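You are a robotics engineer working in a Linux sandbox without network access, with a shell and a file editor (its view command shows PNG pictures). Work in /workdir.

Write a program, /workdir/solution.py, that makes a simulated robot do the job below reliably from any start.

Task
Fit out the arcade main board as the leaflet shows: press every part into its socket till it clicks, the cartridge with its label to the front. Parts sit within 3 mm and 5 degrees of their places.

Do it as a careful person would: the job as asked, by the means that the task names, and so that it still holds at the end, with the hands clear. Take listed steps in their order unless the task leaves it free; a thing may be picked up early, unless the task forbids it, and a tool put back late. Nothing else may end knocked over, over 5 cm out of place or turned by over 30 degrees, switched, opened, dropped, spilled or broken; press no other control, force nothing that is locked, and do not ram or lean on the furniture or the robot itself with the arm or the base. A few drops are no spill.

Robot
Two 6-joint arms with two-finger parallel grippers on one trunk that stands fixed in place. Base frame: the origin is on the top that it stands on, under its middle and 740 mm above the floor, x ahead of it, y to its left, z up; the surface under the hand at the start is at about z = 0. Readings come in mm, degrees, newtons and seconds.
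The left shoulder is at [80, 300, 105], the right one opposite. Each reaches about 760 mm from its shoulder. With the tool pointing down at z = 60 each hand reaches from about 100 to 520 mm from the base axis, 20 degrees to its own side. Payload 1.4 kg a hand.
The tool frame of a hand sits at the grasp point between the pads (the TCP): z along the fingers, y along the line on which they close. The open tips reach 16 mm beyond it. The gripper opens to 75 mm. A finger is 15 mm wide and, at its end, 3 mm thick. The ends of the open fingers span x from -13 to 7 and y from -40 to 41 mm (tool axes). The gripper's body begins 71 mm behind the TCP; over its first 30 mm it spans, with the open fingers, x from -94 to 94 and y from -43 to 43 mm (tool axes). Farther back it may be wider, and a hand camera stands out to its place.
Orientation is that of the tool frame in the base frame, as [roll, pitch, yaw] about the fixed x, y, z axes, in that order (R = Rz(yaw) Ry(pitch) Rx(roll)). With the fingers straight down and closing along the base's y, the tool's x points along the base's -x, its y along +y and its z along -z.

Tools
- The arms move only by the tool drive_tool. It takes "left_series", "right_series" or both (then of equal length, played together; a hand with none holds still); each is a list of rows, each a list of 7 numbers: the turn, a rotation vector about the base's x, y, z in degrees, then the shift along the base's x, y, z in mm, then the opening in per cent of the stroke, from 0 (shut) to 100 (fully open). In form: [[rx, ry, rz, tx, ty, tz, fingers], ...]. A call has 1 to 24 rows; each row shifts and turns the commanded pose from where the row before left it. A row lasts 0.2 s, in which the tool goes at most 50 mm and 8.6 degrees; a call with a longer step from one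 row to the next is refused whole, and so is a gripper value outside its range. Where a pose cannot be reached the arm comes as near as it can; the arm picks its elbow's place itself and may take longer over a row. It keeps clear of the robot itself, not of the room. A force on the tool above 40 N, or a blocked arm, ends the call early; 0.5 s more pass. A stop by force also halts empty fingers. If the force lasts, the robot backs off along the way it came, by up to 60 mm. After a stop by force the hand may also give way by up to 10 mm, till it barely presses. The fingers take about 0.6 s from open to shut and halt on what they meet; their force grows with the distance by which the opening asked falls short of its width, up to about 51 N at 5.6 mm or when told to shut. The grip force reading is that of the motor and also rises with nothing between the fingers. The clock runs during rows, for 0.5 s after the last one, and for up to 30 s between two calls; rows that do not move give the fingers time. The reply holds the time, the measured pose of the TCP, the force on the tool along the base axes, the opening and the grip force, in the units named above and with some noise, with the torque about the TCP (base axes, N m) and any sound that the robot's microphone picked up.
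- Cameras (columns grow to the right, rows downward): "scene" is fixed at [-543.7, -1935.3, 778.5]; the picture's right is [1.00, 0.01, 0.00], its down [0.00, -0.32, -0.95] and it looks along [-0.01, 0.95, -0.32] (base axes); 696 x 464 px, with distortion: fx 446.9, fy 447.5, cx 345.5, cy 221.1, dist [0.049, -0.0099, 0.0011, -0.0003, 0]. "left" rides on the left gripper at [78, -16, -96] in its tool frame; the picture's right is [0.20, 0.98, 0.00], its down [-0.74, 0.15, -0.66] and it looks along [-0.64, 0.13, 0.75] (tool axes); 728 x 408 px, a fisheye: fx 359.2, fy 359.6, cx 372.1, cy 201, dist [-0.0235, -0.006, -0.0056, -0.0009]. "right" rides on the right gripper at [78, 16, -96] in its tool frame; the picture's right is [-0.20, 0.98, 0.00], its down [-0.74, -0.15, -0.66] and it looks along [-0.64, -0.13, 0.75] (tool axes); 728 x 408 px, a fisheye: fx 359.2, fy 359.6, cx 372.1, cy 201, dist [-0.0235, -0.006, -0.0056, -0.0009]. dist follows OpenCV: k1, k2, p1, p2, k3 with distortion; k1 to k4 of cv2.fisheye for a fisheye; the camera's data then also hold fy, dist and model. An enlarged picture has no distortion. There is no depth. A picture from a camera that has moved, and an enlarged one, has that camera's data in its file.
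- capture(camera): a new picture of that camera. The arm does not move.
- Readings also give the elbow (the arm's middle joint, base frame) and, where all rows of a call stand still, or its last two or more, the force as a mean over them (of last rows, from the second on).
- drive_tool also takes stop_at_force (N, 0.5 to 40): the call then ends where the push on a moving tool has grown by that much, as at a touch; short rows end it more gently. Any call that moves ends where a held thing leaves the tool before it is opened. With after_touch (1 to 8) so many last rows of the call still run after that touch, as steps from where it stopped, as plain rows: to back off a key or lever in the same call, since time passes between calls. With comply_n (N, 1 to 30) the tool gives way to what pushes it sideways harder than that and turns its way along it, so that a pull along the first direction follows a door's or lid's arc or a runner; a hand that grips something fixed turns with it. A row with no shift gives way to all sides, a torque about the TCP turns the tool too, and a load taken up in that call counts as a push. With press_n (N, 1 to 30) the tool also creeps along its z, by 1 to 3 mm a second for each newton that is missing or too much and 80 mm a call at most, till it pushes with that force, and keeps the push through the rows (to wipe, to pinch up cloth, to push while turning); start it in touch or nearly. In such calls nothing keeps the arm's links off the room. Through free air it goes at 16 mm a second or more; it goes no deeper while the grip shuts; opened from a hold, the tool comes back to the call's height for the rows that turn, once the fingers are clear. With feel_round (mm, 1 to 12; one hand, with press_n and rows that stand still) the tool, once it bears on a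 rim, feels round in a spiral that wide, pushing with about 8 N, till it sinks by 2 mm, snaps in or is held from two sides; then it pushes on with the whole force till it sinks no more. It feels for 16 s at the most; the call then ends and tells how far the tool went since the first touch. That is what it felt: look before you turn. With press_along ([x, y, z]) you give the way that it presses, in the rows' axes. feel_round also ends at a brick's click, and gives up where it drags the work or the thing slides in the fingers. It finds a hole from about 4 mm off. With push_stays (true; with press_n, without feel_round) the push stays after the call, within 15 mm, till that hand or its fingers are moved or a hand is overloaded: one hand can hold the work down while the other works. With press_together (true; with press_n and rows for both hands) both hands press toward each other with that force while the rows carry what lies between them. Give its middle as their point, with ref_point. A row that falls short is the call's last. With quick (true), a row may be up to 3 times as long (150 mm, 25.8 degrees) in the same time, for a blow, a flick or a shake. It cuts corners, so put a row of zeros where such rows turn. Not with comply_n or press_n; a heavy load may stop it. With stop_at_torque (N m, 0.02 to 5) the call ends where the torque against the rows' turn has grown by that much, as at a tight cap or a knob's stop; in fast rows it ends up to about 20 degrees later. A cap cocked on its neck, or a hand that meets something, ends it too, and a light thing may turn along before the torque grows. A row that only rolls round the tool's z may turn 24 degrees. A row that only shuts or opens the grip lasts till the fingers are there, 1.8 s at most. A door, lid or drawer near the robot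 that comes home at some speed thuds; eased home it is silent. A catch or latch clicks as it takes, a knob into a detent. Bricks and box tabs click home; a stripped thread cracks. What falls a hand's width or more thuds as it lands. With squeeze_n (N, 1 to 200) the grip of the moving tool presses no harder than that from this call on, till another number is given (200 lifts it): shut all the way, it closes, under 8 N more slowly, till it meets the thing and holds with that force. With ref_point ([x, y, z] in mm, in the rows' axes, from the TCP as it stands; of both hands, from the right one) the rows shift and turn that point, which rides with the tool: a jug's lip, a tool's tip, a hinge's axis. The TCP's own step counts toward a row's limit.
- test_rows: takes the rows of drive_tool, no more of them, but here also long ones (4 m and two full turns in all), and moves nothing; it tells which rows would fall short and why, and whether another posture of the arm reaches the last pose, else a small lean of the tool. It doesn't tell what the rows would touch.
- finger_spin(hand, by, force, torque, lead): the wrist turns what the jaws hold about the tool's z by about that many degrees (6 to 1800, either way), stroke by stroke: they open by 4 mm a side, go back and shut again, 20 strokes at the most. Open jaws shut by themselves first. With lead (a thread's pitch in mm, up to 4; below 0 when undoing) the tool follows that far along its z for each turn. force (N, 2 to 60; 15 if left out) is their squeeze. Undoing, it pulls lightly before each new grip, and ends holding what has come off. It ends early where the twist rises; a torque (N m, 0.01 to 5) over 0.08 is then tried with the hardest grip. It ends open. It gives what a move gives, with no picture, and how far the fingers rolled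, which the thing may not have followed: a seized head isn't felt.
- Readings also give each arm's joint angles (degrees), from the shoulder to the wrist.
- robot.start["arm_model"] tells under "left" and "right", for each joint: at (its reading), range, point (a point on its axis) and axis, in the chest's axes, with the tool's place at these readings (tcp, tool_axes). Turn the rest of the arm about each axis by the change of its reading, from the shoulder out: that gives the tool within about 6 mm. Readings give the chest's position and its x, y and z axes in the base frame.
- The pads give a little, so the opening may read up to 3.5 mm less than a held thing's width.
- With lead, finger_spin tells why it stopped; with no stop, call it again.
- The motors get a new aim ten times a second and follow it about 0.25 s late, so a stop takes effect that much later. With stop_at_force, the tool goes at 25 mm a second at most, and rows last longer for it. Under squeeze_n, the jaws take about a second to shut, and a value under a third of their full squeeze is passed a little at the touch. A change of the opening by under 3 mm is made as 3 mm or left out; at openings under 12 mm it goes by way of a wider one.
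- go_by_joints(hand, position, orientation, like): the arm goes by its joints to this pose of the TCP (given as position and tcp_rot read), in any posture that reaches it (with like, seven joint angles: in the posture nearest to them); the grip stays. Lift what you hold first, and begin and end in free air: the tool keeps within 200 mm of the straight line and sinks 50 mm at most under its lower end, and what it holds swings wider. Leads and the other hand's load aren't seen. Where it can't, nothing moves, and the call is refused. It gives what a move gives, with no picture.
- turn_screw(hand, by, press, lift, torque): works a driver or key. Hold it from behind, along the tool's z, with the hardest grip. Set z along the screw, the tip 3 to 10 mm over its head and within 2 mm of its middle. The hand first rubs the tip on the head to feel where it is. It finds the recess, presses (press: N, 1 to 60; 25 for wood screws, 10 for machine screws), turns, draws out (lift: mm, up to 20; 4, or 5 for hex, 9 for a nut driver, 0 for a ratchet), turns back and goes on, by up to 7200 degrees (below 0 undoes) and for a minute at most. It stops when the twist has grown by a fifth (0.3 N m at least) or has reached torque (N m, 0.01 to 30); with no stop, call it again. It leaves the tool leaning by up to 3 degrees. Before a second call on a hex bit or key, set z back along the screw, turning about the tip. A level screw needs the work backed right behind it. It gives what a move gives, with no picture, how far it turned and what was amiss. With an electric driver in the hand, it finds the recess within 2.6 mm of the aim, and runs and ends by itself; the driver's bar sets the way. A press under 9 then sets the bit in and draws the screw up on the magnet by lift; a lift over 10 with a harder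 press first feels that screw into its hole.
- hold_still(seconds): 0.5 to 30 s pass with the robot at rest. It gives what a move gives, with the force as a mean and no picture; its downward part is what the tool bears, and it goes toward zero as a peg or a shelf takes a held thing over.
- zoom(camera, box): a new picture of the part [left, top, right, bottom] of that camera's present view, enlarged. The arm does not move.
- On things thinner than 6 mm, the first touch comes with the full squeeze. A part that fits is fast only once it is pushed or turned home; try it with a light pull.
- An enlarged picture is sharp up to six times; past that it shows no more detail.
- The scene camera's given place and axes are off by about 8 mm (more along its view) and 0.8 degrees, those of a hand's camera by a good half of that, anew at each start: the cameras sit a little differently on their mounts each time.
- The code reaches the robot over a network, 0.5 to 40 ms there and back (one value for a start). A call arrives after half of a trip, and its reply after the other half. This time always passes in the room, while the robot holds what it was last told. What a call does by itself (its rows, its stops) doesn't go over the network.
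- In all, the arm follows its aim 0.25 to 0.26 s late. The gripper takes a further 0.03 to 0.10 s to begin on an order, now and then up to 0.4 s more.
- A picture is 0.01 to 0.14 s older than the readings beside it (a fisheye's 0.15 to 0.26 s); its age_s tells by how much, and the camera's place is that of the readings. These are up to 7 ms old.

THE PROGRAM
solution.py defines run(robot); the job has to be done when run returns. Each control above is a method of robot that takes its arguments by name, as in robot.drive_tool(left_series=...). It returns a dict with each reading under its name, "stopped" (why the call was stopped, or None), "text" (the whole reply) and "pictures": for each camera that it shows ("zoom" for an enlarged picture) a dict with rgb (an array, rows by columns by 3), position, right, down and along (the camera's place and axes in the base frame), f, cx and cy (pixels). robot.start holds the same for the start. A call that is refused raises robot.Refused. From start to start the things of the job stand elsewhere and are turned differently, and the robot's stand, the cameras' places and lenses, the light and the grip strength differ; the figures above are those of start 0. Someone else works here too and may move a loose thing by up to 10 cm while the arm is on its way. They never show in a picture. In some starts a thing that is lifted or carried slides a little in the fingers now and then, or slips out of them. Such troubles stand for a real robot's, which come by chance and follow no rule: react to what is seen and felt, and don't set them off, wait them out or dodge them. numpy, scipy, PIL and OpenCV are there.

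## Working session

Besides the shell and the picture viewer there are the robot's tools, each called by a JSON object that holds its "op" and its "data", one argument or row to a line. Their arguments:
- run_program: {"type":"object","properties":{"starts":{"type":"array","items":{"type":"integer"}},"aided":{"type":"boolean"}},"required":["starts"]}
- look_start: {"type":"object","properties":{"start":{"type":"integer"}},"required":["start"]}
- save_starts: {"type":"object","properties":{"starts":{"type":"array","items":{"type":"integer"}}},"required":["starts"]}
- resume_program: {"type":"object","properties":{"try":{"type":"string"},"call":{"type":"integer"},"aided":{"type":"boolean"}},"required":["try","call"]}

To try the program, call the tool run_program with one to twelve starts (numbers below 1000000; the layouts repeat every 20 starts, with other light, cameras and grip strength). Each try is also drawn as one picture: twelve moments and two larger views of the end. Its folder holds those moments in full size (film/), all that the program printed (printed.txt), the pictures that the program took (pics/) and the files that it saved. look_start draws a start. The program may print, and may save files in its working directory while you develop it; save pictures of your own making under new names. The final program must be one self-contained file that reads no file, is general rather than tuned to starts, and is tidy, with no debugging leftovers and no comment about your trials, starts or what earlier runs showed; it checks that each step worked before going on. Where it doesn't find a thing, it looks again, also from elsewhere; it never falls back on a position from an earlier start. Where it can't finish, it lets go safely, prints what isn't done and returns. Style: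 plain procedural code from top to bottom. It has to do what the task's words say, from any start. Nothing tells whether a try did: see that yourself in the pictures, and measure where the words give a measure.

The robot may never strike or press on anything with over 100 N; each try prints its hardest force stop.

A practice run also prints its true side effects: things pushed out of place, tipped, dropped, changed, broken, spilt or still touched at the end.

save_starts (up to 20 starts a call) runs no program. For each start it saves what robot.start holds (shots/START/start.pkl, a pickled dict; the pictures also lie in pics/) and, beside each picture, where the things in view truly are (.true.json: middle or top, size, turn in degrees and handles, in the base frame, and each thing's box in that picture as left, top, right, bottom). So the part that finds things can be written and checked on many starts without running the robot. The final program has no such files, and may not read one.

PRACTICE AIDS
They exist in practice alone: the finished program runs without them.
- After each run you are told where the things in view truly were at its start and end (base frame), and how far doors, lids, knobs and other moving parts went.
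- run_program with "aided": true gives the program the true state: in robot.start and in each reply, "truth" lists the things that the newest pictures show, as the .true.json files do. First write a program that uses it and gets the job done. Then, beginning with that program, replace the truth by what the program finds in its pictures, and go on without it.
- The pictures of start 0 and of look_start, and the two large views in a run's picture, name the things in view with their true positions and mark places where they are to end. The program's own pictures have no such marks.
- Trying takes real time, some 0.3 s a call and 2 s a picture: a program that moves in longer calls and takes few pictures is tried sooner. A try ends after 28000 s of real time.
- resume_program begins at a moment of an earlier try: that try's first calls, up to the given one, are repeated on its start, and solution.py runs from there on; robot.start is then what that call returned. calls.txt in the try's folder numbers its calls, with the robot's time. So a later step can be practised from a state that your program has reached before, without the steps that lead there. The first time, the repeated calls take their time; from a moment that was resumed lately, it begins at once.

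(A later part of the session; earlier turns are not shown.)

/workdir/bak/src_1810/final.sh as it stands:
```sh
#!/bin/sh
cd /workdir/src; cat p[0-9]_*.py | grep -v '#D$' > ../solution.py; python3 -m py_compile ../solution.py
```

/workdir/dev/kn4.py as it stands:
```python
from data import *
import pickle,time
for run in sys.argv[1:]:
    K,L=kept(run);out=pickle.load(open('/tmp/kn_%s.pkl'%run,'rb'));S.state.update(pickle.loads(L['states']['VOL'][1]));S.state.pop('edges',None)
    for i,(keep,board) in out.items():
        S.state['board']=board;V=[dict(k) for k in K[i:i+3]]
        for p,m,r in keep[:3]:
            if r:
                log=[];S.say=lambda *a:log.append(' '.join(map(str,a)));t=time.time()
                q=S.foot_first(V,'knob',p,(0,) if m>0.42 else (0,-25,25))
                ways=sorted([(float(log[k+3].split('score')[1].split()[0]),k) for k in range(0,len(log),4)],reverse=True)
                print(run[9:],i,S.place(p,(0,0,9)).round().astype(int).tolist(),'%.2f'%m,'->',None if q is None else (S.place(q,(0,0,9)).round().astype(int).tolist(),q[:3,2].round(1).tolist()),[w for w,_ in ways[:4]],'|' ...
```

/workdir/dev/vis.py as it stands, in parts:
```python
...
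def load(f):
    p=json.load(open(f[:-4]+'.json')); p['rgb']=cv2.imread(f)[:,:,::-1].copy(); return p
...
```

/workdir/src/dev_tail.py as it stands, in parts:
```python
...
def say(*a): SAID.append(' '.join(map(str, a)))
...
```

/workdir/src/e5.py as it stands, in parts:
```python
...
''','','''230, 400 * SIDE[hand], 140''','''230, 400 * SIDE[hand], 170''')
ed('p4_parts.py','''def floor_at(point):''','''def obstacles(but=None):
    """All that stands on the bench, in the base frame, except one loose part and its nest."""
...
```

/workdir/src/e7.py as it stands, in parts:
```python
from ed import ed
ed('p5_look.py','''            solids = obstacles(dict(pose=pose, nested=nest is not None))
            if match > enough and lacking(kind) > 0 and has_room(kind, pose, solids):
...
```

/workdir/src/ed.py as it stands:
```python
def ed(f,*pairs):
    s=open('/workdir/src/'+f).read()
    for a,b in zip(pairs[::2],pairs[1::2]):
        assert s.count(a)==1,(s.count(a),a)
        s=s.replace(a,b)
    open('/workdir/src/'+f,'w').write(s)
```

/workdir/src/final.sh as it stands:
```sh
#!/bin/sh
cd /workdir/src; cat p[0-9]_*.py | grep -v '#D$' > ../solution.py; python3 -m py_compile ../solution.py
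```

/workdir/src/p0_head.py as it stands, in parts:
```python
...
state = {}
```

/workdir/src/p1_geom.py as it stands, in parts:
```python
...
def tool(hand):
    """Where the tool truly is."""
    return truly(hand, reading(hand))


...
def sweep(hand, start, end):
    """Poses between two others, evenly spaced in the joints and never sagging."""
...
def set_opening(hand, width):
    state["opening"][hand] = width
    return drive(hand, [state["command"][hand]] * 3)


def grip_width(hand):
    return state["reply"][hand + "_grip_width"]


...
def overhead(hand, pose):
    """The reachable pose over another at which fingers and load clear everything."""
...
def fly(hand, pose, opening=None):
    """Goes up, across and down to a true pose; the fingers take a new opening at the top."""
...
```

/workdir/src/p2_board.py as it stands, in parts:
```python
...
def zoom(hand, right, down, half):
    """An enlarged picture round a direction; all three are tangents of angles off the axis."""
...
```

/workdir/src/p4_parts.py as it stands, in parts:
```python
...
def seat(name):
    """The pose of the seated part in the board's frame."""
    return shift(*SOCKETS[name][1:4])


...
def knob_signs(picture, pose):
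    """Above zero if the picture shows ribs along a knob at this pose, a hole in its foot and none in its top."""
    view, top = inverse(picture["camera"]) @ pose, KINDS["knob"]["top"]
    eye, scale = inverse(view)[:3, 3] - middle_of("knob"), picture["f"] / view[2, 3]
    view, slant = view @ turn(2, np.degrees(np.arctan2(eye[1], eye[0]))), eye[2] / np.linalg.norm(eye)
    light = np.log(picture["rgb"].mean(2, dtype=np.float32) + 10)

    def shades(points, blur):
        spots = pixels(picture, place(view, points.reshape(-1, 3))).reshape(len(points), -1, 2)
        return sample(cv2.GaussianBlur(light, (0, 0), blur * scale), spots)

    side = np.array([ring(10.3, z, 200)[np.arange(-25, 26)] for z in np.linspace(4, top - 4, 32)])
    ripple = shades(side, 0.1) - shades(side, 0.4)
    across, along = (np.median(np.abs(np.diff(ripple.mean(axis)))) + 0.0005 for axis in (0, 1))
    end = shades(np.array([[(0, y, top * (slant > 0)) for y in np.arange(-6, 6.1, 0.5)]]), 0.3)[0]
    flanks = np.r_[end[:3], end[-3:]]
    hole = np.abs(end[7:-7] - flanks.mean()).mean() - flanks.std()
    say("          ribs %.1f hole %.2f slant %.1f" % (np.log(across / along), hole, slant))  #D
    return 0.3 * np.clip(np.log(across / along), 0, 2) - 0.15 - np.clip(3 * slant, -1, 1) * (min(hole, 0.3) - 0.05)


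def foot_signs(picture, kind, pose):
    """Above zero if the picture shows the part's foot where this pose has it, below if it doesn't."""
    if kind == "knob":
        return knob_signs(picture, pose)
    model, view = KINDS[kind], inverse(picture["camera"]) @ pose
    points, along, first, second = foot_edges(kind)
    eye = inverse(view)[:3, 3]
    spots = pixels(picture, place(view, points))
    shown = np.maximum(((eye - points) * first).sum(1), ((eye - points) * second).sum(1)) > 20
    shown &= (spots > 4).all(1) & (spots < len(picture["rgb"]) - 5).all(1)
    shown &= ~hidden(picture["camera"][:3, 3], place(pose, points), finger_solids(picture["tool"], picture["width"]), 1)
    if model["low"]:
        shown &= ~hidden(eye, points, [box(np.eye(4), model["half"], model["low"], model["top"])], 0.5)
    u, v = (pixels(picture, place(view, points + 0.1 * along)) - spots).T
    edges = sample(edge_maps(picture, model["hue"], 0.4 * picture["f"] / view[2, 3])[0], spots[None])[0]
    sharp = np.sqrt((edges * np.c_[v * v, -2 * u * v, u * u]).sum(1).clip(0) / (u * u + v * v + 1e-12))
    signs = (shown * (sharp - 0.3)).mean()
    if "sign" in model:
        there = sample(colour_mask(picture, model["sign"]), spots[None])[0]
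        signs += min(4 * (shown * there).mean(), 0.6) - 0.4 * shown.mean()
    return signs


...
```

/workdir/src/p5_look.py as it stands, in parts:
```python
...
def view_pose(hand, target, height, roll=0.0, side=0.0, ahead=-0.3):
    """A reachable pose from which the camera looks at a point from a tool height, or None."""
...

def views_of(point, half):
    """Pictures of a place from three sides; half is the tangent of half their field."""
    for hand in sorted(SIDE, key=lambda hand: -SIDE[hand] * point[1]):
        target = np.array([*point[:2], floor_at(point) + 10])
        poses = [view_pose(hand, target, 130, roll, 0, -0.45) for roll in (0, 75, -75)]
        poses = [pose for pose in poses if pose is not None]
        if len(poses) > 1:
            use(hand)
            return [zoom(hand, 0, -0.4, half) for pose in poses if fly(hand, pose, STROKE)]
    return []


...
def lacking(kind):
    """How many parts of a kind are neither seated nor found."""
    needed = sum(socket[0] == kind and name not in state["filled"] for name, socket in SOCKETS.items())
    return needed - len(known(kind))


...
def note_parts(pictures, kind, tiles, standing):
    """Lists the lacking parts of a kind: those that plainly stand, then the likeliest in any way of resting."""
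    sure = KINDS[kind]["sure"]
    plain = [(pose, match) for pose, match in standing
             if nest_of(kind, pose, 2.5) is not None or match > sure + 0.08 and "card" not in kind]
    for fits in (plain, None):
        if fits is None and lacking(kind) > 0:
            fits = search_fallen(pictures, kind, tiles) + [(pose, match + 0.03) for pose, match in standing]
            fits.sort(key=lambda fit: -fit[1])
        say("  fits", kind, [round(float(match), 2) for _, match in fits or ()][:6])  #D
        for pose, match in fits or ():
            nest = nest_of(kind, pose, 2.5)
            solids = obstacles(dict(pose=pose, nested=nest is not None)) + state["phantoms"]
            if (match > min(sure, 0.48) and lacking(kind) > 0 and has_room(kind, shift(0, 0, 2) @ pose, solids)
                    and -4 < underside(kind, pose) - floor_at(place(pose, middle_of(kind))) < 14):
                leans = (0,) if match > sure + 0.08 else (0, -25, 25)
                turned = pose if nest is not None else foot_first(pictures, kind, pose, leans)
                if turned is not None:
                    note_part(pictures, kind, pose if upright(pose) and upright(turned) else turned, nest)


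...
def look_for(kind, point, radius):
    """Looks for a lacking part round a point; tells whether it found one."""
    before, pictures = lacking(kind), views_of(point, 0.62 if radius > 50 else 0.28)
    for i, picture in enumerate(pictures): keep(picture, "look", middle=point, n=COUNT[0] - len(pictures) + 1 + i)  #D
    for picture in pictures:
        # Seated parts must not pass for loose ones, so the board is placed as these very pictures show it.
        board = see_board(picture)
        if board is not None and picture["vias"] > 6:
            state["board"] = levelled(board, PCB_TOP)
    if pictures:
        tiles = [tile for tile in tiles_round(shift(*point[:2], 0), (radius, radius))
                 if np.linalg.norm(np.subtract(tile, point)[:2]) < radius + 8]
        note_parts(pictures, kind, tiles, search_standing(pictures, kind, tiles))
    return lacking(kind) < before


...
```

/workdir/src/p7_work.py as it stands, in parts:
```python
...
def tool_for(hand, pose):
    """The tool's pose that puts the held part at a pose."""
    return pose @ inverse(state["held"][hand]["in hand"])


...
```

```bash
cd /workdir/src; cat resume.py; cat t_drop2.py; cat dev_tail.py; cat build.sh; ls ../runs | tail -30; sed -n '/^def zoom(/,/^def zoom_on/p' p1_geom.py p2_board.py
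```

```text
# resume.py RUN NAME [test.py]: builds a solution.py that goes on from before that socket
import sys,pickle,base64,zlib,subprocess
L=pickle.load(open(f'/workdir/runs/{sys.argv[1]}/log.pkl','rb'))
call,snap=L['states'][sys.argv[2]] if sys.argv[2]!='END' else (len(L['log']),pickle.dumps({k:v for k,v in L['state'].items() if k!='edges'}))
call+=int(__import__('os').environ.get('OFF',0))
import os,glob
L0=L if 'left' in L['start']['pictures'] else pickle.load(open(f'/workdir/runs/{os.environ["LENS"]}/log.pkl','rb'))
lens={h:{k:v for k,v in L0['start']['pictures'][h].items() if k in ('f','fy','cx','cy','dist','model')} for h in ('left','right')}
last=[{k:v for k,v in r.items() if k!='pictures'} for n,kw,r in L['log'][:call-int(__import__('os').environ.get('OFF',0))] if 'left_position' in r][-1]
blob=base64.b64encode(zlib.compress(pickle.dumps((snap,lens,last))))
open('/tmp/r.py','w').write(f'''

def restore(robot):
    import base64, zlib
    snap, lens, last = pickle.loads(zlib.decompress(base64.b64decode({blob!r})))
    state.clear(); state.update(pickle.loads(snap))
    state.update(robot=robot, reply=last)
    state.setdefault("lost", {{}}); state.setdefault("tried", []); state.setdefault("phantoms", [])
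    for part in state["parts"]: part.setdefault("nested", True)
    robot.start = dict(last, pictures={{h: dict(p, rgb=np.zeros((408, 728, 3), np.uint8)) for h, p in lens.items()}})
FIRST = {sys.argv[2]!r}
def test(robot):
    restore(robot)
    names = list(SOCKETS)[list(SOCKETS).index(FIRST):]
    for name in names[:HOWMANY]: fit_socket(name)
HOWMANY = 1
''')
subprocess.run(['./build.sh','/tmp/r.py',*sys.argv[3:]],check=True)
subprocess.run(['python3','-c','import solution as S\nclass R: pass\nS.restore(R())'],cwd='/workdir',check=True)
print('resume at call',call)


DROP = ["CPU", "USB", "KEYS", "K1", "VOL", "5 A"]
DROPPED = set()
_approach = approach
def approach(name, hand):
    if name in DROP and name not in DROPPED:
        DROPPED.add(name)
        rng = np.random.default_rng(int(abs(state["board"][0, 3]) * 100) + len(DROPPED))
        a, b = overhead(hand, tool(hand)), overhead(hand, tool_for(hand, state["board"] @ seat(name)))
        way = [a, *sweep(hand, a, b), b]
        share = rng.uniform(0, 0.9)
        fly(hand, way[int(len(way) * share)])
        say("DROP", name, round(share, 2), tool(hand)[:3, 3].round(), "call", len(state["robot"].log))
        print("DROP", name, round(share, 2), tool(hand)[:3, 3].round(), "call", len(state["robot"].log))
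        set_opening(hand, min(grip_width(hand) + 25, 75)); set_opening(hand, 0)
    return _approach(name, hand)
_run = run
_fs = fit_socket
def fit_socket(name):
    if name in DROP:
        _fs(name)
        print(name, "OK" if name in state["filled"] else "NOT", "call", len(state["robot"].log))
def return_board(): pass
def test(robot):
    DROPPED.clear()
    _run(robot)


import pickle, traceback
DEBUG = 1
KEPT, TALLY, SAID = [], [], []
def say(*a): SAID.append(' '.join(map(str, a)))
def keep(picture, tag, **more):
    KEPT.append(dict({k: v for k, v in picture.items() if k not in ('rgb', 'maps')}, tag=tag, **{'n': COUNT[0], **more}))
    say('      [%d]' % (len(KEPT) - 1), tag)
COUNT = [0]
class Recorder:
    def __init__(s, robot): s.robot = robot; s.start = robot.start; s.log = []; s.Refused = robot.Refused; s.states = {}
    def __getattr__(s, name):
        def call(**kw):
            r = getattr(s.robot, name)(**kw)
            slim = dict(r); slim['pictures'] = {c: {k: v for k, v in p.items() if k != 'rgb'} for c, p in r.get('pictures', {}).items()}
            COUNT[0] += len(slim['pictures'])
            s.log.append((name, kw, slim)); return r
        return call
main = globals().get('test', run)
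def snapshot():
    return pickle.dumps({k: v for k, v in state.items() if k not in ('robot', 'reply', 'edges')})
_fit_socket = fit_socket
def fit_socket(name):
    state['robot'].states[name] = len(state['robot'].log), snapshot()
    _fit_socket(name)
def run(robot):
    np.set_printoptions(suppress=True, linewidth=200)
    rec = Recorder(robot); KEPT.clear(); TALLY.clear(); SAID.clear(); COUNT[0] = 0
    try: main(rec)
    finally:
        print('pecks', ' '.join('%s:%d/%d%s' % (n, a, f, '' if c else '-') for n, a, f, c in TALLY if a or not c), '| slips', sum('SLIP' in l for l in SAID), 'stops', sum('DRIVE' in l for l in SAID), 'calls', len(rec.log), 'pics', COUNT[0])
        open('debug.txt', 'w').write('\n'.join(SAID) + '\n')
        start = dict(robot.start); start['pictures'] = {c: {k: v for k, v in p.items() if k != 'rgb'} for c, p in start.get('pictures', {}).items()}
        pickle.dump(dict(start=start, log=rec.log, kept=KEPT, states=rec.states, state={k: v for k, v in state.items() if k not in ('robot', 'reply')}), open('log.pkl', 'wb'))
#!/bin/sh
cd /workdir/src; cat p[0-9]_*.py "$@" dev_tail.py > ../solution.py; python3 -m py_compile ../solution.py
031_start69
031_start71
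031_start77
031_start84
032_start0
032_start1
033_start0
033_start12
033_start14
033_start6
034_start0
034_start12
034_start14
034_start6
035_start104
035_start73
035_start74
035_start75
035_start76
035_start78
035_start88
035_start90
036_start0
036_start1
036_start14
036_start6
037_start0
037_start12
037_start14
037_start6
def zoom(hand, right, down, half):
    """An enlarged picture round a direction; all three are tangents of angles off the axis."""
    lens = state["robot"].start["pictures"][hand]
    height, width = lens["rgb"].shape[:2]
    down = max(down, -0.52)
    ends = through_fisheye(lens, np.array([[right - half, down, 1], [right + half, down, 1]]))
    row = float(np.clip(ends[:, 1].mean(), 10, height - 11))
    left = float(np.clip(ends[0, 0], 0, width - 61))
    window = [left, row - 10, float(np.clip(ends[1, 0], left + 60, width - 1)), row + 10]
    reply = state["robot"].zoom(camera=hand, box=[int(round(value)) for value in window])
    return with_pose(hand, reply["pictures"]["zoom"])


def zoom_on(hand, points, least=0.17, most=0.8):
```

```bash
cd /workdir/src; cat > /tmp/e.py <<'E'
from ed import ed
s=open('p4_parts.py').read()
a=s.index('    across, along = (np.median(');b=s.index('\n\ndef foot_signs')
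ed('p4_parts.py',s[a:b],'''    across, along = (np.median(np.abs(np.diff(ripple.mean(axis)))) + 0.0005 for axis in (0, 1))
    ribs = np.clip(np.log(across / along * (1.05 - slant ** 2) ** 0.25), 0, 2)
    end = shades(np.array([[(0, y, top * (slant > 0)) for y in np.arange(-6, 6.1, 0.5)]]), 0.3)[0]
    flanks = np.r_[end[:3], end[-3:]]
    hole = min(np.abs(end[7:-7] - flanks.mean()).mean() + np.sign(slant) * flanks.std(), 0.3)
    say("          ribs %.1f hole %.2f slant %.1f" % (ribs, hole, slant))  #D
    return 0.3 * ribs - 0.15 - np.clip(3 * slant, -1, 1) * (hole - 0.07)
''')
ed('p5_look.py','''def views_of(point, half):
    """Pictures of a place from three sides; half is the tangent of half their field."""''','''def views_of(point, half, ahead=-0.45):
    """Pictures of a place from three sides; half is the tangent of half their field."""''',
'''view_pose(hand, target, 130, roll, 0, -0.45)''','''view_pose(hand, target, 130, roll, 0, ahead)''',
'''[zoom(hand, 0, -0.4, half) for''','''[zoom(hand, 0, ahead + 0.05, half) for''',
'''    before, pictures = lacking(kind), views_of(point, 0.62 if radius > 50 else 0.28)
''','''    # Only a slanting view shows which end of a lying knob has the hole.
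    before, ahead = lacking(kind), -0.1 if kind == "knob" and radius < 50 else -0.45
    pictures = views_of(point, 0.62 if radius > 50 else 0.28, ahead)
''',
'''            if (match > min(sure, 0.48) and lacking''','''            least = 0.27 if kind == "knob" and nest is None else min(sure, 0.48)
            if (match > least and lacking''')
E
PYTHONPATH=. python3 /tmp/e.py; ./build.sh; cd ../dev; python3 kn4.py 037_start0 037_start14 > /tmp/o1 2>&1 & python3 kn4.py 037_start6 037_start12 > /tmp/o2 2>&1; wait; cat /tmp/o1 /tmp/o2; cd ..;  sed -n '/^def low_grasps/,/^def meeting_place/p' src/p6_plan.py | head -120
```

```text
0 97 [179, -151, 27] 0.41 -> ([179, -151, 28], [1.0, -0.0, -0.0]) [0.72, 0.68, 0.63, 0.62] 1.8 0.08 -0.3|1.9 0.10 0.0|1.4 -0.06 -0.4 4s
0 97 [78, -211, 9] 0.28 -> None [0.35, 0.34, 0.25, 0.22] 2.0 0.01 0.8|0.5 0.03 0.7|0.2 0.04 0.7 2s
0 100 [180, -151, 27] 0.45 -> ([179, -151, 27], [1.0, -0.0, 0.1]) [0.85, 0.77, 0.22, 0.22] 2.0 0.01 -0.1|2.0 0.05 0.3|1.8 -0.03 -0.1 2s
0 156 [84, -274, 18] 0.39 -> None [0.42, 0.35, 0.33, 0.33] 2.0 0.05 1.0|1.3 0.04 1.0|0.6 0.07 0.9 3s
0 156 [165, -241, 12] 0.33 -> ([165, -240, 14], [0.9, -0.5, 0.0]) [0.83, 0.82, 0.65, 0.6] 2.0 0.10 -0.2|2.0 0.03 0.2|1.6 -0.00 -0.1 3s
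0 192 [165, -240, 12] 0.34 -> ([165, -240, 12], [0.9, -0.5, -0.0]) [0.67, 0.64, 0.52, 0.47] 1.6 -0.04 -0.0|1.5 0.02 0.3|1.5 0.00 -0.0 3s
14 113 [333, -142, 22] 0.58 -> ([333, -142, 22], [0.1, -0.5, 0.9]) [0.66, 0.55, 0.15, 0.11] 1.5 0.02 0.8|1.6 0.02 0.9|0.7 0.03 0.6 2s
14 116 [332, -142, 24] 0.55 -> ([332, -142, 24], [0.1, -0.5, 0.9]) [0.7, 0.61, -0.02, -0.04] 1.6 0.01 0.9|1.6 0.02 1.0|1.2 0.09 0.7 2s
14 116 [323, -168, 13] 0.31 -> None [0.24, 0.2, 0.18, 0.16] 0.3 0.11 -0.8|0.8 0.02 -1.0|0.4 0.01 -0.8 3s
6 156 [219, 11, 23] 0.34 -> None [0.19, 0.14, 0.11, 0.1] 0.9 0.07 0.6|0.7 0.07 0.6|0.0 0.00 0.8 3s
6 159 [366, -30, 12] 0.33 -> ([365, -31, 11], [0.8, 0.6, -0.0]) [0.88, 0.82, 0.52, 0.52] 1.9 0.11 -0.5|2.0 0.04 -0.2|2.0 0.02 -0.1 4s
6 228 [381, 24, 11] 0.32 -> None [0.32, 0.25, 0.25, 0.16] 0.4 0.30 -0.9|0.7 0.24 -1.0|0.1 0.00 -0.8 3s
6 228 [380, 28, 17] 0.29 -> ([380, 26, 16], [0.0, -0.0, -1.0]) [0.6, 0.36, 0.26, 0.24] 1.5 0.30 -0.9|0.9 -0.04 -0.9|1.0 0.19 -0.9 3s
6 231 [382, 25, 9] 0.33 -> ([382, 25, 10], [-0.0, -0.0, -1.0]) [0.94, 0.55, 0.13, 0.11] 2.0 0.30 -0.9|0.7 0.30 -0.9|1.5 0.30 -0.9 4s
6 235 [382, 24, 9] 0.37 -> ([382, 25, 10], [0.0, -0.0, -1.0]) [0.98, 0.6, 0.49, 0.25] 1.1 0.30 -0.9|1.2 0.30 -0.9|1.8 0.30 -0.9 3s
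12 152 [305, 108, 33] 0.34 -> None [0.39, 0.37, 0.35, 0.34] 1.8 -0.00 -0.9|0.0 0.18 -0.9|1.1 0.01 -1.0 3s
12 179 [196, -203, 19] 0.43 -> None [0.32, 0.31, 0.24, 0.22] 0.6 -0.02 -0.1|0.3 0.04 0.1|0.0 0.09 0.0 2s
12 212 [196, -203, 19] 0.42 -> None [0.4, 0.3, 0.25, 0.25] 0.5 0.12 -0.9|0.0 0.07 -0.9|2.0 0.30 -1.0 1s
def low_grasps(part, pose, spots):
    """The ways to take a fallen part from above, as (cost, take), the cheapest first.

    Each spot names the part's axis along which the fingers close and the point between the pads.
    """
    kind, solids, takes = part["kind"], near_solids(part), []
    for (axis, point), sign, lean in itertools.product(spots, (1, -1), (0, -18, 18)):
        across, width = sign * pose[:3, axis], (thickness(kind, 1), thickness(kind, 0), KINDS[kind]["top"])[axis]
        if abs(across[2]) > 0.45:
            continue
        down = (across * across[2] - UP) / np.hypot(*across[:2])
        at = shift(*place(pose, point))
        at[:3, :3] = np.c_[np.cross(across, down), across, down]
        at = at @ turn(1, lean) @ shift(0, 0, 6 - TIP)
        # The fingertips go no deeper than just onto the floor, and must still reach past the part's middle.
        tips = place(at, [(x, y * (width / 2 + 4), TIP) for x in (-5.6, 5.6) for y in (-1, 1)])
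        rise = max(max(floor_at(tip), underside(kind, pose) - 3) - 0.3 - tip[2] for tip in tips)
        at = shift(0, 0, max(rise, 0)) @ at
        room, opening = roomiest(at, width, solids, (11, 7, 5))
        for hand in SIDE if rise < 6.5 else ():
            way = hand, round(heading(at) / 60) % 6
            takes.append((room + 0.8 * abs(lean) + reach_cost(hand, at) + 40 * state["tried"].count(way),
                          dict(hand=hand, grip=inverse(pose) @ at, width=width, opening=opening, way=way)))
    return sorted((each for each in takes if each[0] < 1000), key=lambda each: each[0])


def beside(grip, opening, first):
    """The cost of taking a part that the other hand holds, and the grip, raised as far as is best."""
    points, solids = hand_points(opening), carried(first["grip"], hand_solids(first["width"]))
    costs = [4 * rise + room_cost(clearance(place(shift(0, 0, rise) @ grip, points), solids) - 0.5)
             for rise in (0, 2, 4)]
    return min(costs), shift(0, 0, 2 * np.argmin(costs)) @ grip


def fallen_options(part):
    """The ways in which one hand takes a fallen part near its foot and the other takes it over."""
    kind, options = part["kind"], {}
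    for angle in turns_of(kind, 90):
        pose = part["pose"] @ turn(2, angle)
        for cost, first in low_grasps(part, pose, [(axis, (0, 0, KINDS[kind]["waist"])) for axis in (0, 1)])[:6]:
            hand = OTHER[first["hand"]]
            for quarter, lean in itertools.product(range(4), LEANS):
                width = thickness(kind, quarter)
                opening = min(max(width + 11, 13), STROKE)
                more, grip = beside(grasp(kind, quarter, lean), opening, first)
                if 100 + cost + more < options.get((hand, quarter, lean), dict(cost=1000))["cost"]:
                    options[hand, quarter, lean] = dict(cost=100 + cost + more, pose=pose, first=first,
                                                        take=dict(hand=hand, grip=grip, width=width, opening=opening))
    return options


def pick_options(part):
    hand = side_of(part["kind"])
    if not upright(part["pose"]):
        return fallen_options(part)
    return standing_options(part, hand) or standing_options(part, OTHER[hand])


def best_plan(name, board, filled):
    """The cheapest way to bring a fitting part to a socket with the board at this pose."""
    best = dict(cost=1000.0)
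    for part, hand in itertools.product(known(SOCKETS[name][0]), SIDE):
        if "options" not in part:
            part["options"] = pick_options(part)
        if not any(way[0] == hand for way in part["options"]):
            continue
        key = name, hand, tuple(filled)
        if key not in state["grasps"]:
            state["grasps"][key] = sorted(socket_grasps(name, hand, filled))
        for cost, *way in state["grasps"][key]:
            option = part["options"].get((hand, *way), dict(cost=1000))
            cost += option["cost"] + 30 * state["tried"].count((name, hand, *way))
            if cost < best["cost"]:
                cost += reach_cost(hand, board @ seat(name) @ option["take"]["grip"])
                if cost < best["cost"]:
                    best = dict(option, cost=cost, part=part, way=(name, hand, *way))
    return best


def meeting_place(take, first):
```

```bash
cd /workdir/src; cat > t_drop3.py <<'E'


DROPS = []
_approach = approach
def approach(name, hand):
    if len(DROPS) < 2:
        DROPS.append(name)
        rng = np.random.default_rng(int(abs(state["board"][0, 3]) * 100) + len(DROPS))
        a, b = overhead(hand, tool(hand)), overhead(hand, tool_for(hand, state["board"] @ seat(name)))
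        way = [a, *sweep(hand, a, b), b]
        share = rng.uniform(0, 0.9)
        fly(hand, way[int(len(way) * share)])
        say("DROP", name, round(share, 2), tool(hand)[:3, 3].round(), "call", len(state["robot"].log))
        print("DROP", name, round(share, 2), tool(hand)[:3, 3].round(), "call", len(state["robot"].log))
        set_opening(hand, min(grip_width(hand) + 25, 75)); set_opening(hand, 0)
    return _approach(name, hand)
_run = run
_fs = fit_socket
def fit_socket(name):
    if name == "VOL":
        _fs(name)
        print(name, "OK" if name in state["filled"] else "NOT", "call", len(state["robot"].log))
def return_board(): pass
def test(robot):
    DROPS.clear()
    _run(robot)
E
./build.sh t_drop3.py; rm -rf ../runs/030_*/pics ../runs/031_*/pics ../runs/034_*/pics; df -h /workdir | tail -1
```

```text
/dev/vda        252G  5.8G   76G   8% /
```

{"op": "run_program", "data": {
  "starts": [0,6,14,12]
}}

```text
start 0: the program ran to its end; ended at 1139 s after 380 calls; force stops 0; side effects: none; picture: runs/038_start0/film.png
truly, at the start (base frame, mm): arcade main board middle [408.0, -53.0, 16.0], turned -89.0 degrees; volume knob middle [420.0, -393.0, 14.0], turned -90.0 degrees; large heat sink middle [325.0, 143.0, 17.0], turned -90.0 degrees; memory card middle [436.0, 221.0, 21.0], turned -90.0 degrees; memory card middle [380.0, 221.0, 21.0], turned -90.0 degrees; sound card middle [320.0, 227.0, 23.0], turned -90.0 degrees; blue relay middle [310.0, -297.0, 20.0], turned -90.0 degrees; blue relay middle [310.0, -345.0, 20.0], turned -90.0 degrees; blue relay middle [310.0, -393.0, 20.0], turned -90.0 degrees; red fuse middle [358.0, -345.0, 16.0], turned -90.0 degrees; orange fuse middle [358.0, -297.0, 16.0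], turned -90.0 degrees; terminal plug middle [420.0, -297.0, 17.0], turned -90.0 degrees; terminal plug middle [420.0, -345.0, 17.0], turned -90.0 degrees; wireless dongle middle [358.0, -393.0, 23.0], turned -90.0 degrees; game cartridge middle [415.0, 140.0, 36.0], turned -90.0 degrees; component tray middle [370.0, -345.0, 7.0], turned -90.0 degrees
truly, at the end (base frame, mm): arcade main board middle [408.0, -53.0, 16.0], turned -89.0 degrees; volume knob middle [350.0, -144.0, 32.0], turned -167.0 degrees; large heat sink middle [325.0, 143.0, 17.0], turned -90.0 degrees; memory card middle [436.0, 221.0, 21.0], turned -90.0 degrees; memory card middle [380.0, 221.0, 21.0], turned -90.0 degrees; sound card middle [320.0, 227.0, 23.0], turned -90.0 degrees; blue relay middle [310.0, -297.0, 20.0], turned -90.0 degrees; blue relay middle [310.0, -345.0, 20.0], turned -90.0 degrees; blue relay middle [310.0, -393.0, 20.0], turned -90.0 degrees; red fuse middle [358.0, -345.0, 16.0], turned -90.0 degrees; orange fuse middle [358.0, -297.0, 16.0], turned -90.0 degrees; terminal plug middle [420.0, -297.0, 17.0], turned -90.0 degrees; terminal plug middle [420.0, -345.0, 17.0], turned -90.0 degrees; wireless dongle middle [358.0, -393.0, 23.0], turned -90.0 degrees; game cartridge middle [415.0, 140.0, 36.0], turned -90.0 degrees; yellow t-shirt middle [349.0, 417.0, 32.0], its own corners (two of the hem, then the upper outer ends) [[345.0, 496.0, 1.0], [353.0, 424.0, 1.0], [251.0, 368.0, 1.0], [426.0, 472.0, 1.0]], the middle of its top edge [327.0, 333.0, 5.0], 20% lying open
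DROP VOL 0.89 [ 355. -168.  109.] call 71
FAILED VOL held ['right'] call 74
DROP VOL 0.71 [ 342. -154.  110.] call 93
FAILED VOL held ['right'] call 96
VOL OK call 377
Not done: heat sink in CPU, sound card in SOUND, memory card in RAM 2, memory card in RAM 1, cartridge in GAME, dongle in USB, plug in KEYS, plug in STICK, relay in K1, relay in K2, relay in K3, orange fuse in 5 A, red fuse in 10 A
pecks  | slips 9 stops 0 calls 380 pics 130

start 6: the program ran to its end; ended at 919 s after 285 calls; force stops 0; side effects: none; picture: runs/038_start6/film.png
truly, at the start (base frame, mm): arcade main board middle [376.0, -30.0, 16.0], turned 83.0 degrees; volume knob middle [420.0, -343.0, 14.0], turned -90.0 degrees; large heat sink middle [324.0, 197.0, 17.0], turned -88.0 degrees; memory card middle [433.0, 278.0, 21.0], turned -88.0 degrees; memory card middle [377.0, 277.0, 21.0], turned -88.0 degrees; sound card middle [317.0, 281.0, 23.0], turned -88.0 degrees; blue relay middle [310.0, -247.0, 20.0], turned -90.0 degrees; blue relay middle [310.0, -295.0, 20.0], turned -90.0 degrees; blue relay middle [310.0, -343.0, 20.0], turned -90.0 degrees; red fuse middle [370.0, -300.0, 16.0], turned -54.0 degrees; orange fuse middle [337.0, -286.0, 16.0], turned -80.0 degrees; terminal plug middle [374.0, -244.0, 17.0], turned -169.0 degrees; terminal plug middle [420.0, -295.0, 17.0], turned -90.0 degrees; wireless dongle middle [358.0, -343.0, 23.0], turned -90.0 degrees; game cartridge middle [414.0, 197.0, 36.0], turned -88.0 degrees; component tray middle [370.0, -295.0, 7.0], turned -90.0 degrees
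truly, at the end (base frame, mm): arcade main board middle [376.0, -30.0, 16.0], turned 83.0 degrees; volume knob middle [446.0, 52.0, 32.0], turned -140.0 degrees; large heat sink middle [324.0, 197.0, 17.0], turned -88.0 degrees; memory card middle [433.0, 278.0, 21.0], turned -88.0 degrees; memory card middle [377.0, 277.0, 21.0], turned -88.0 degrees; sound card middle [317.0, 281.0, 23.0], turned -88.0 degrees; blue relay middle [310.0, -247.0, 20.0], turned -90.0 degrees; blue relay middle [310.0, -295.0, 20.0], turned -90.0 degrees; blue relay middle [310.0, -343.0, 20.0], turned -90.0 degrees; red fuse middle [370.0, -300.0, 16.0], turned -54.0 degrees; orange fuse middle [337.0, -286.0, 16.0], turned -80.0 degrees; terminal plug middle [374.0, -244.0, 17.0], turned -169.0 degrees; terminal plug middle [420.0, -295.0, 17.0], turned -90.0 degrees; wireless dongle middle [358.0, -343.0, 23.0], turned -90.0 degrees; game cartridge middle [414.0, 197.0, 36.0], turned -88.0 degrees; yellow t-shirt middle [349.0, 467.0, 32.0], its own corners (two of the hem, then the upper outer ends) [[345.0, 546.0, 1.0], [353.0, 474.0, 1.0], [251.0, 418.0, 1.0], [426.0, 522.0, 1.0]], the middle of its top edge [327.0, 383.0, 5.0], 20% lying open
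DROP VOL 0.3 [ 439. -241.  108.] call 72
FAILED VOL held ['right'] call 76
DROP VOL 0.16 [ 440. -209.  107.] call 118
FAILED VOL held ['right'] call 122
FAILED VOL held [] call 202
FAILED VOL held [] call 217
VOL OK call 282
Not done: heat sink in CPU, sound card in SOUND, memory card in RAM 2, memory card in RAM 1, cartridge in GAME, dongle in USB, plug in KEYS, plug in STICK, relay in K1, relay in K2, relay in K3, orange fuse in 5 A, red fuse in 10 A
pecks  | slips 2 stops 0 calls 285 pics 102

start 14: the program ran to its end; ended at 433 s after 155 calls; force stops 0; side effects: none; picture: runs/038_start14/film.png
truly, at the start (base frame, mm): arcade main board middle [352.0, -16.0, 16.0], turned -78.0 degrees; volume knob middle [420.0, -343.0, 14.0], turned -90.0 degrees; large heat sink middle [325.0, 193.0, 17.0], turned -90.0 degrees; memory card middle [436.0, 271.0, 21.0], turned -90.0 degrees; memory card middle [380.0, 271.0, 21.0], turned -90.0 degrees; sound card middle [320.0, 277.0, 23.0], turned -90.0 degrees; blue relay middle [310.0, -247.0, 20.0], turned -90.0 degrees; blue relay middle [310.0, -295.0, 20.0], turned -90.0 degrees; blue relay middle [310.0, -343.0, 20.0], turned -90.0 degrees; red fuse middle [386.0, -354.0, 16.0], turned 103.0 degrees; orange fuse middle [358.0, -247.0, 16.0], turned -90.0 degrees; terminal plug middle [398.0, -245.0, 17.0], turned -17.0 degrees; terminal plug middle [404.0, -313.0, 17.0], turned 1.0 degrees; wireless dongle middle [358.0, -343.0, 23.0], turned -90.0 degrees; game cartridge middle [415.0, 190.0, 36.0], turned -90.0 degrees; component tray middle [370.0, -295.0, 7.0], turned -90.0 degrees
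truly, at the end (base frame, mm): arcade main board middle [352.0, -16.0, 16.0], turned -78.0 degrees; volume knob middle [312.0, -116.0, 32.0], turned 161.0 degrees; large heat sink middle [325.0, 193.0, 17.0], turned -90.0 degrees; memory card middle [436.0, 271.0, 21.0], turned -90.0 degrees; memory card middle [380.0, 271.0, 21.0], turned -90.0 degrees; sound card middle [320.0, 277.0, 23.0], turned -90.0 degrees; blue relay middle [310.0, -247.0, 20.0], turned -90.0 degrees; blue relay middle [310.0, -295.0, 20.0], turned -90.0 degrees; blue relay middle [310.0, -343.0, 20.0], turned -90.0 degrees; red fuse middle [386.0, -354.0, 16.0], turned 103.0 degrees; orange fuse middle [358.0, -247.0, 16.0], turned -90.0 degrees; terminal plug middle [398.0, -245.0, 17.0], turned -17.0 degrees; terminal plug middle [404.0, -313.0, 17.0], turned 1.0 degrees; wireless dongle middle [358.0, -343.0, 23.0], turned -90.0 degrees; game cartridge middle [415.0, 190.0, 36.0], turned -90.0 degrees; yellow t-shirt middle [349.0, 467.0, 32.0], its own corners (two of the hem, then the upper outer ends) [[345.0, 546.0, 1.0], [353.0, 474.0, 1.0], [251.0, 418.0, 1.0], [426.0, 522.0, 1.0]], the middle of its top edge [327.0, 383.0, 5.0], 20% lying open
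DROP VOL 0.48 [ 378. -204.  111.] call 73
FAILED VOL held ['right'] call 76
DROP VOL 0.11 [ 369. -192.  111.] call 111
FAILED VOL held ['right'] call 115
VOL OK call 152
Not done: heat sink in CPU, sound card in SOUND, memory card in RAM 2, memory card in RAM 1, cartridge in GAME, dongle in USB, plug in KEYS, plug in STICK, relay in K1, relay in K2, relay in K3, orange fuse in 5 A, red fuse in 10 A
pecks  | slips 1 stops 0 calls 155 pics 56

start 12: the program ran to its end; ended at 374 s after 142 calls; force stops 0; side effects: none; picture: runs/038_start12/film.png
truly, at the start (base frame, mm): arcade main board middle [240.0, 17.0, 16.0], turned -94.0 degrees; volume knob middle [320.0, -293.0, 14.0], turned -90.0 degrees; large heat sink middle [225.0, 243.0, 17.0], turned -90.0 degrees; memory card middle [336.0, 321.0, 21.0], turned -90.0 degrees; memory card middle [280.0, 321.0, 21.0], turned -90.0 degrees; sound card middle [220.0, 327.0, 23.0], turned -90.0 degrees; blue relay middle [242.0, -252.0, 20.0], turned -98.0 degrees; blue relay middle [210.0, -293.0, 20.0], turned -90.0 degrees; red fuse middle [286.0, -215.0, 16.0], turned 80.0 degrees; orange fuse middle [258.0, -197.0, 16.0], turned -90.0 degrees; terminal plug middle [320.0, -197.0, 17.0], turned -90.0 degrees; terminal plug middle [320.0, -245.0, 17.0], turned -90.0 degrees; wireless dongle middle [258.0, -293.0, 23.0], turned -90.0 degrees; game cartridge middle [315.0, 240.0, 36.0], turned -90.0 degrees; card tray middle [270.0, 285.0, 7.0], turned -90.0 degrees; component tray middle [270.0, -245.0, 7.0], turned -90.0 degrees
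truly, at the end (base frame, mm): arcade main board middle [240.0, 17.0, 16.0], turned -94.0 degrees; volume knob middle [174.0, -69.0, 32.0], turned 65.0 degrees; large heat sink middle [225.0, 243.0, 17.0], turned -90.0 degrees; memory card middle [336.0, 321.0, 21.0], turned -90.0 degrees; memory card middle [280.0, 321.0, 21.0], turned -90.0 degrees; sound card middle [220.0, 327.0, 23.0], turned -90.0 degrees; blue relay middle [210.0, -197.0, 20.0], turned -88.0 degrees; blue relay middle [242.0, -252.0, 20.0], turned -98.0 degrees; blue relay middle [211.0, -293.0, 20.0], turned -90.0 degrees; red fuse middle [286.0, -215.0, 16.0], turned 80.0 degrees; orange fuse middle [258.0, -197.0, 16.0], turned -90.0 degrees; terminal plug middle [320.0, -197.0, 17.0], turned -90.0 degrees; terminal plug middle [320.0, -245.0, 17.0], turned -90.0 degrees; wireless dongle middle [259.0, -293.0, 23.0], turned -90.0 degrees; game cartridge middle [315.0, 240.0, 36.0], turned -90.0 degrees; yellow t-shirt middle [249.0, 517.0, 32.0], its own corners (two of the hem, then the upper outer ends) [[245.0, 596.0, 1.0], [253.0, 524.0, 1.0], [151.0, 468.0, 1.0], [326.0, 572.0, 1.0]], the middle of its top edge [227.0, 433.0, 5.0], 20% lying open
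DROP VOL 0.81 [196. -99. 109.] call 75
FAILED VOL held ['right'] call 78
DROP VOL 0.24 [190. -96. 112.] call 99
FAILED VOL held ['right'] call 102
VOL OK call 139
Not done: heat sink in CPU, sound card in SOUND, memory card in RAM 2, memory card in RAM 1, cartridge in GAME, dongle in USB, plug in KEYS, plug in STICK, relay in K1, relay in K2, relay in K3, orange fuse in 5 A, red fuse in 10 A
pecks  | slips 4 stops 0 calls 142 pics 49
```

```bash
cd /workdir; mkdir -p bak/src_2035; cp src/*.py src/*.sh bak/src_2035/; awk '/DROP VOL 0.71/{f=1} f' runs/038_start0/debug.txt | grep -v "ribs\|  way\|\] \(look\|standing\|held\|offered\|board\)" | cut -c1-170 | head -90
```

```text
DROP VOL 0.71 [ 342. -154.  110.] call 93
  FAILED VOL
  fits knob []
  fits knob [0.32, 0.32, 0.31, 0.31, 0.31, 0.31]
tray 0.91 [ 358.5 -348.5] -90
      [20] tray
      [21] tray
      [22] tray
  tray by 8 [ 2.8 -2. ] -0.9
  fits dongle [0.48]
  found dongle [ 349.1 -398.2    5. ] heading -91 tilt 0 nested
  fits dongle []
  fits plug [0.54, 0.54]
  found plug [ 411.3 -350.8    5. ] heading -91 tilt 0 nested
  found plug [ 411.8 -302.7    5. ] heading -91 tilt 0 nested
  fits plug []
  fits relay [0.62, 0.59, 0.58]
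  found relay [ 301.2 -397.7    5. ] heading -91 tilt 0 nested
  found relay [ 302.1 -302.3    5. ] heading -91 tilt 0 nested
  found relay [ 301.7 -350.     5. ] heading -91 tilt 0 nested
  fits relay []
  fits knob []
  fits knob [0.32, 0.32, 0.32, 0.31, 0.31, 0.31]
  fits orange fuse [0.56]
  found orange fuse [ 349.7 -302.8    5. ] heading -91 tilt 0 nested
  fits orange fuse []
  fits red fuse [0.59]
  found red fuse [ 348.7 -350.2    5. ] heading -91 tilt 0 nested
  fits red fuse []
  fits knob []
  fits knob [0.36, 0.36, 0.36, 0.36, 0.35, 0.35]
  fits knob []
  fits knob [0.33, 0.32, 0.31, 0.31, 0.31, 0.31]
  fits knob []
  fits knob [0.5, 0.48, 0.48, 0.48, 0.47, 0.47]
  fits knob []
  fits knob [0.36, 0.35, 0.35, 0.35, 0.35, 0.35]
  found knob [ 425.7 -263.3   10.7] heading -5 tilt 92 
  fits knob []
  fits knob [0.38, 0.38, 0.38, 0.38, 0.38, 0.38]
  found knob [ 425.5 -264.    10.2] heading -5 tilt 91 
VOL 1000 None  call 157
  LAY ANEW right [ 262. -206.   10.]
    standing 0.43 [ 0.6 -0.1  0.6 -1.   0.1 -0.1] z 10.1
    standing 0.56 [-0.3 -0.2  0.  -0.2 -0.3  0.1] z 10.2
    standing 0.50 [-0.1 -0.   0.1 -0.1  0.3  0.1] z 10.3
    miss [-1.1  0.2 -0.3]
    lifted [-0.2  0.  -0.1 -0.5 -0.7 -1.3] [-2.3, 0.0, -0.6]
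    held 0.65 [ 0.   0.6  0.   0.6  0.5 -0.1] 0.67 [ 0.   1.2  0.1  1.   0.6 -0.7]  18.7
  fits knob []
  fits knob [0.36, 0.35, 0.35, 0.35, 0.35, 0.32]
  found knob [ 262.6 -204.7   10.2] heading 53 tilt 91 
  fits knob []
  fits knob [0.46, 0.46, 0.46, 0.46, 0.46, 0.46]
  found knob [ 262.2 -204.9   10. ] heading 54 tilt 89 
VOL 1000 None  call 188
  LAY ANEW right [ 212. -156.   10.]
    standing 0.38 [ 0.1  0.1  0.5  0.6  0.6 -0.1] z 9.9
    standing 0.48 [-0.3 -0.5  0.4 -0.6  0.2  0. ] z 10.0
    standing 0.50 [ 0.2  0.2 -0.1  0.4  0.1 -0.2] z 9.8
    miss [-1.1  0.3  0.6]
    lifted [ 0.1 -0.   0.  -0.3 -0.1  0. ] [-0.8, -0.6, -1.1]
    held 0.48 [ 0.   0.1  0.   0.5  0.5 -0. ] 0.70 [ 0.   2.2  0.   2.5  1.2 -2.6] SLIP 17.3
  fits knob []
  fits knob [0.33, 0.33, 0.33, 0.33, 0.32, 0.32]
  found knob [ 214.2 -155.5   10.4] heading -128 tilt 91 
  fits knob []
  fits knob [0.44, 0.44, 0.44, 0.44, 0.44, 0.43]
  found knob [ 213.9 -154.8   10. ] heading 54 tilt 89 
VOL 1000 None  call 219
  LAY ANEW left [ 157. -109.   10.]
    standing 0.43 [ 0.5  0.5 -0.8  0.2  1.5 -0.1] z 9.9
    standing 0.60 [-0.6 -0.9  1.2  1.8  0.6  0.4] z 10.3
    standing 0.54 [ 0.3  0.2 -1.  -0.8 -0.6  0.1] z 10.4
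    miss [-0.7  0.3  0.1]
    lifted [ 0.2  0.2  0.2 -0.1  0.3 -1.3] [-1.8, 3.3, -0.6]
    held 0.46 [-0.   0.   0.   0.5 -0.4 -0. ] 0.78 [-0.   0.4 -0.   2.2 -1.  -3. ] SLIP 17.3
  fits knob []
  fits knob [0.34, 0.34, 0.34, 0.32, 0.3, 0.3]
  found knob [ 154.3 -114.3   10. ] heading 13 tilt 87 
  fits knob []
  fits knob [0.45, 0.45, 0.45, 0.45, 0.45, 0.45]
  found knob [ 153.3 -115.1   10.2] heading 12 tilt 91 
VOL 1000 None  call 255
  LAY ANEW left [223. -82.  10.]
    standing 0.38 [ 0.3  0.1  0.4  3.3  2.2 -0.1] z 10.2
    standing 0.48 [ 0.  -0.  -0.  -0.3 -0.1 -0. ] z 10.2
    standing 0.53 [ 1.1  0.3  0.9 -0.4  1.1 -0.1] z 10.1
    miss [ 0.4  0.2 -0.3]
    lifted [ 0.2  0.  -0.3  0.   1.2 -1. ] [-0.1, 0.8, -0.8]
```

```bash
cd /workdir/src; ./final.sh; python3 /workdir/dev/lint.py; awk 'length>120' ../solution.py; wc -l ../solution.py; grep -n "#D\|say(\|keep(\|open(\|pickle\|truth" ../solution.py; sed -n '/^def knob_signs/,/^def foot_signs/p' ../solution.py; cp ../solution.py ../bak/solution_2040.py; md5sum ../solution.py
```

```text
unused top ['run']
{'reply': 3, 'errors': 8, 'opening': 4, 'command': 7, 'robot': 4, 'clicked': 5, 'slack': 7, 'held': 20, 'mount': 4, 'calibrated': 5, 'board': 35, 'spell': 3, 'views': 2, 'tips': 3, 'trays': 13, 'filled': 10, 'parts': 12, 'edges': 1, 'busy': 6, 'phantoms': 3, 'lost': 4, 'tried': 6, 'grasps': 3, 'slid': 4}
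2266 ../solution.py
def knob_signs(picture, pose):
    """Above zero if the picture shows ribs along a knob at this pose, a hole in its foot and none in its top."""
    view, top = inverse(picture["camera"]) @ pose, KINDS["knob"]["top"]
    eye, scale = inverse(view)[:3, 3] - middle_of("knob"), picture["f"] / view[2, 3]
    view, slant = view @ turn(2, np.degrees(np.arctan2(eye[1], eye[0]))), eye[2] / np.linalg.norm(eye)
    light = np.log(picture["rgb"].mean(2, dtype=np.float32) + 10)

    def shades(points, blur):
        spots = pixels(picture, place(view, points.reshape(-1, 3))).reshape(len(points), -1, 2)
        return sample(cv2.GaussianBlur(light, (0, 0), blur * scale), spots)

    side = np.array([ring(10.3, z, 200)[np.arange(-25, 26)] for z in np.linspace(4, top - 4, 32)])
    ripple = shades(side, 0.1) - shades(side, 0.4)
    across, along = (np.median(np.abs(np.diff(ripple.mean(axis)))) + 0.0005 for axis in (0, 1))
    ribs = np.clip(np.log(across / along * (1.05 - slant ** 2) ** 0.25), 0, 2)
    end = shades(np.array([[(0, y, top * (slant > 0)) for y in np.arange(-6, 6.1, 0.5)]]), 0.3)[0]
    flanks = np.r_[end[:3], end[-3:]]
    hole = min(np.abs(end[7:-7] - flanks.mean()).mean() + np.sign(slant) * flanks.std(), 0.3)
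    return 0.3 * ribs - 0.15 - np.clip(3 * slant, -1, 1) * (hole - 0.07)


def foot_signs(picture, kind, pose):
15290bcc639d972b85cb20b66197f282  ../solution.py
```

```bash
cd /workdir; ls shots | tr '\n' ' '; python3 - <<'E'
import json,glob,numpy as np
for s in range(20):
    T={}
    for f in glob.glob(f'shots/{s}/**/*.true.json',recursive=True):
        d=json.load(open(f))
        for t in (d if isinstance(d,list) else d.get('things',d)):
            T.setdefault(t['name'],t)
    if s==0: print(T.get('volume knob'))
    k,t=T.get('volume knob'),T.get('component tray')
    if k and t:
        a=np.radians(t['turn']if 'turn' in t else [v for kk,v in t.items() if 'turn' in kk][0]);d=np.subtract(k['middle'],t['middle'])[:2]
        print(s,np.round([d@[np.cos(a),np.sin(a)],d@[-np.sin(a),np.cos(a)]]),end='; ')
    else: print(s,'?',k and k['middle'],end='; ')
E
grep -h "found knob" runs/03[01]_*/debug.txt runs/02*/debug.txt | grep -vc nested;  grep "found knob" runs/03[01]_*/debug.txt runs/02*/debug.txt | grep -v nested | head -20
```

```text
0 1 10 11 12 13 14 15 16 17 18 19 2 3 4 5 6 7 8 9 {'name': 'volume knob', 'centre': [420.0, -393.0, 14.0], 'size': [20.0, 20.0, 18.0], 'yaw': -90.0, 'tilt': 0, 'foot_top_z': [5.0, 23.0], 'box': [605, 277, 612, 284]}
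48
runs/030_start61/debug.txt:  found knob [ 386.8 -337.6    5. ] heading -180 tilt 0 
runs/030_start64/debug.txt:  found knob [ 339.9 -446.2    5. ] heading 179 tilt 0 
runs/031_start71/debug.txt:  found knob [ 351.4 -350.4    5. ] heading -2 tilt 0 
runs/031_start84/debug.txt:  found knob [ 334.4 -454.5    5. ] heading 178 tilt 0 
runs/023_start45/debug.txt:  found knob [([374.0, -242.0, 5.0], 0, np.float64(0.42))]
runs/023_start46/debug.txt:  found knob [([415.0, -347.0, 5.0], -2, np.float64(0.44))]
runs/023_start47/debug.txt:  found knob [([358.0, -290.0, 4.0], 0, np.float64(0.45))]
runs/023_start47/debug.txt:  found knob [([359.0, -291.0, 5.0], -1, np.float64(0.44))]
runs/023_start47/debug.txt:  found knob [([359.0, -291.0, 4.0], -1, np.float64(0.44))]
runs/023_start47/debug.txt:  found knob [([360.0, -290.0, 5.0], 0, np.float64(0.45))]
runs/023_start47/debug.txt:  found knob [([360.0, -290.0, 4.0], 1, np.float64(0.42))]
runs/023_start47/debug.txt:  found knob [([360.0, -290.0, 5.0], 1, np.float64(0.43))]
runs/023_start47/debug.txt:  found knob [([360.0, -290.0, 5.0], 0, np.float64(0.42))]
runs/023_start47/debug.txt:  found knob [([360.0, -290.0, 4.0], 0, np.float64(0.43))]
runs/023_start47/debug.txt:  found knob [([360.0, -290.0, 4.0], 0, np.float64(0.44))]
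runs/023_start48/debug.txt:  found knob [([419.0, -297.0, 5.0], -1, np.float64(0.45))]
runs/023_start49/debug.txt:  found knob [([420.0, -301.0, 4.0], -1, np.float64(0.42))]
runs/023_start49/debug.txt:  found knob [([419.0, -301.0, 4.0], -1, np.float64(0.44))]
runs/023_start49/debug.txt:  found knob [([419.0, -301.0, 4.0], -1, np.float64(0.43))]
runs/023_start49/debug.txt:  found knob [([419.0, -299.0, 5.0], 0, np.float64(0.39))]Traceback (most recent call last):
  File "<stdin>", line 11, in <module>
IndexError: list index out of range
```

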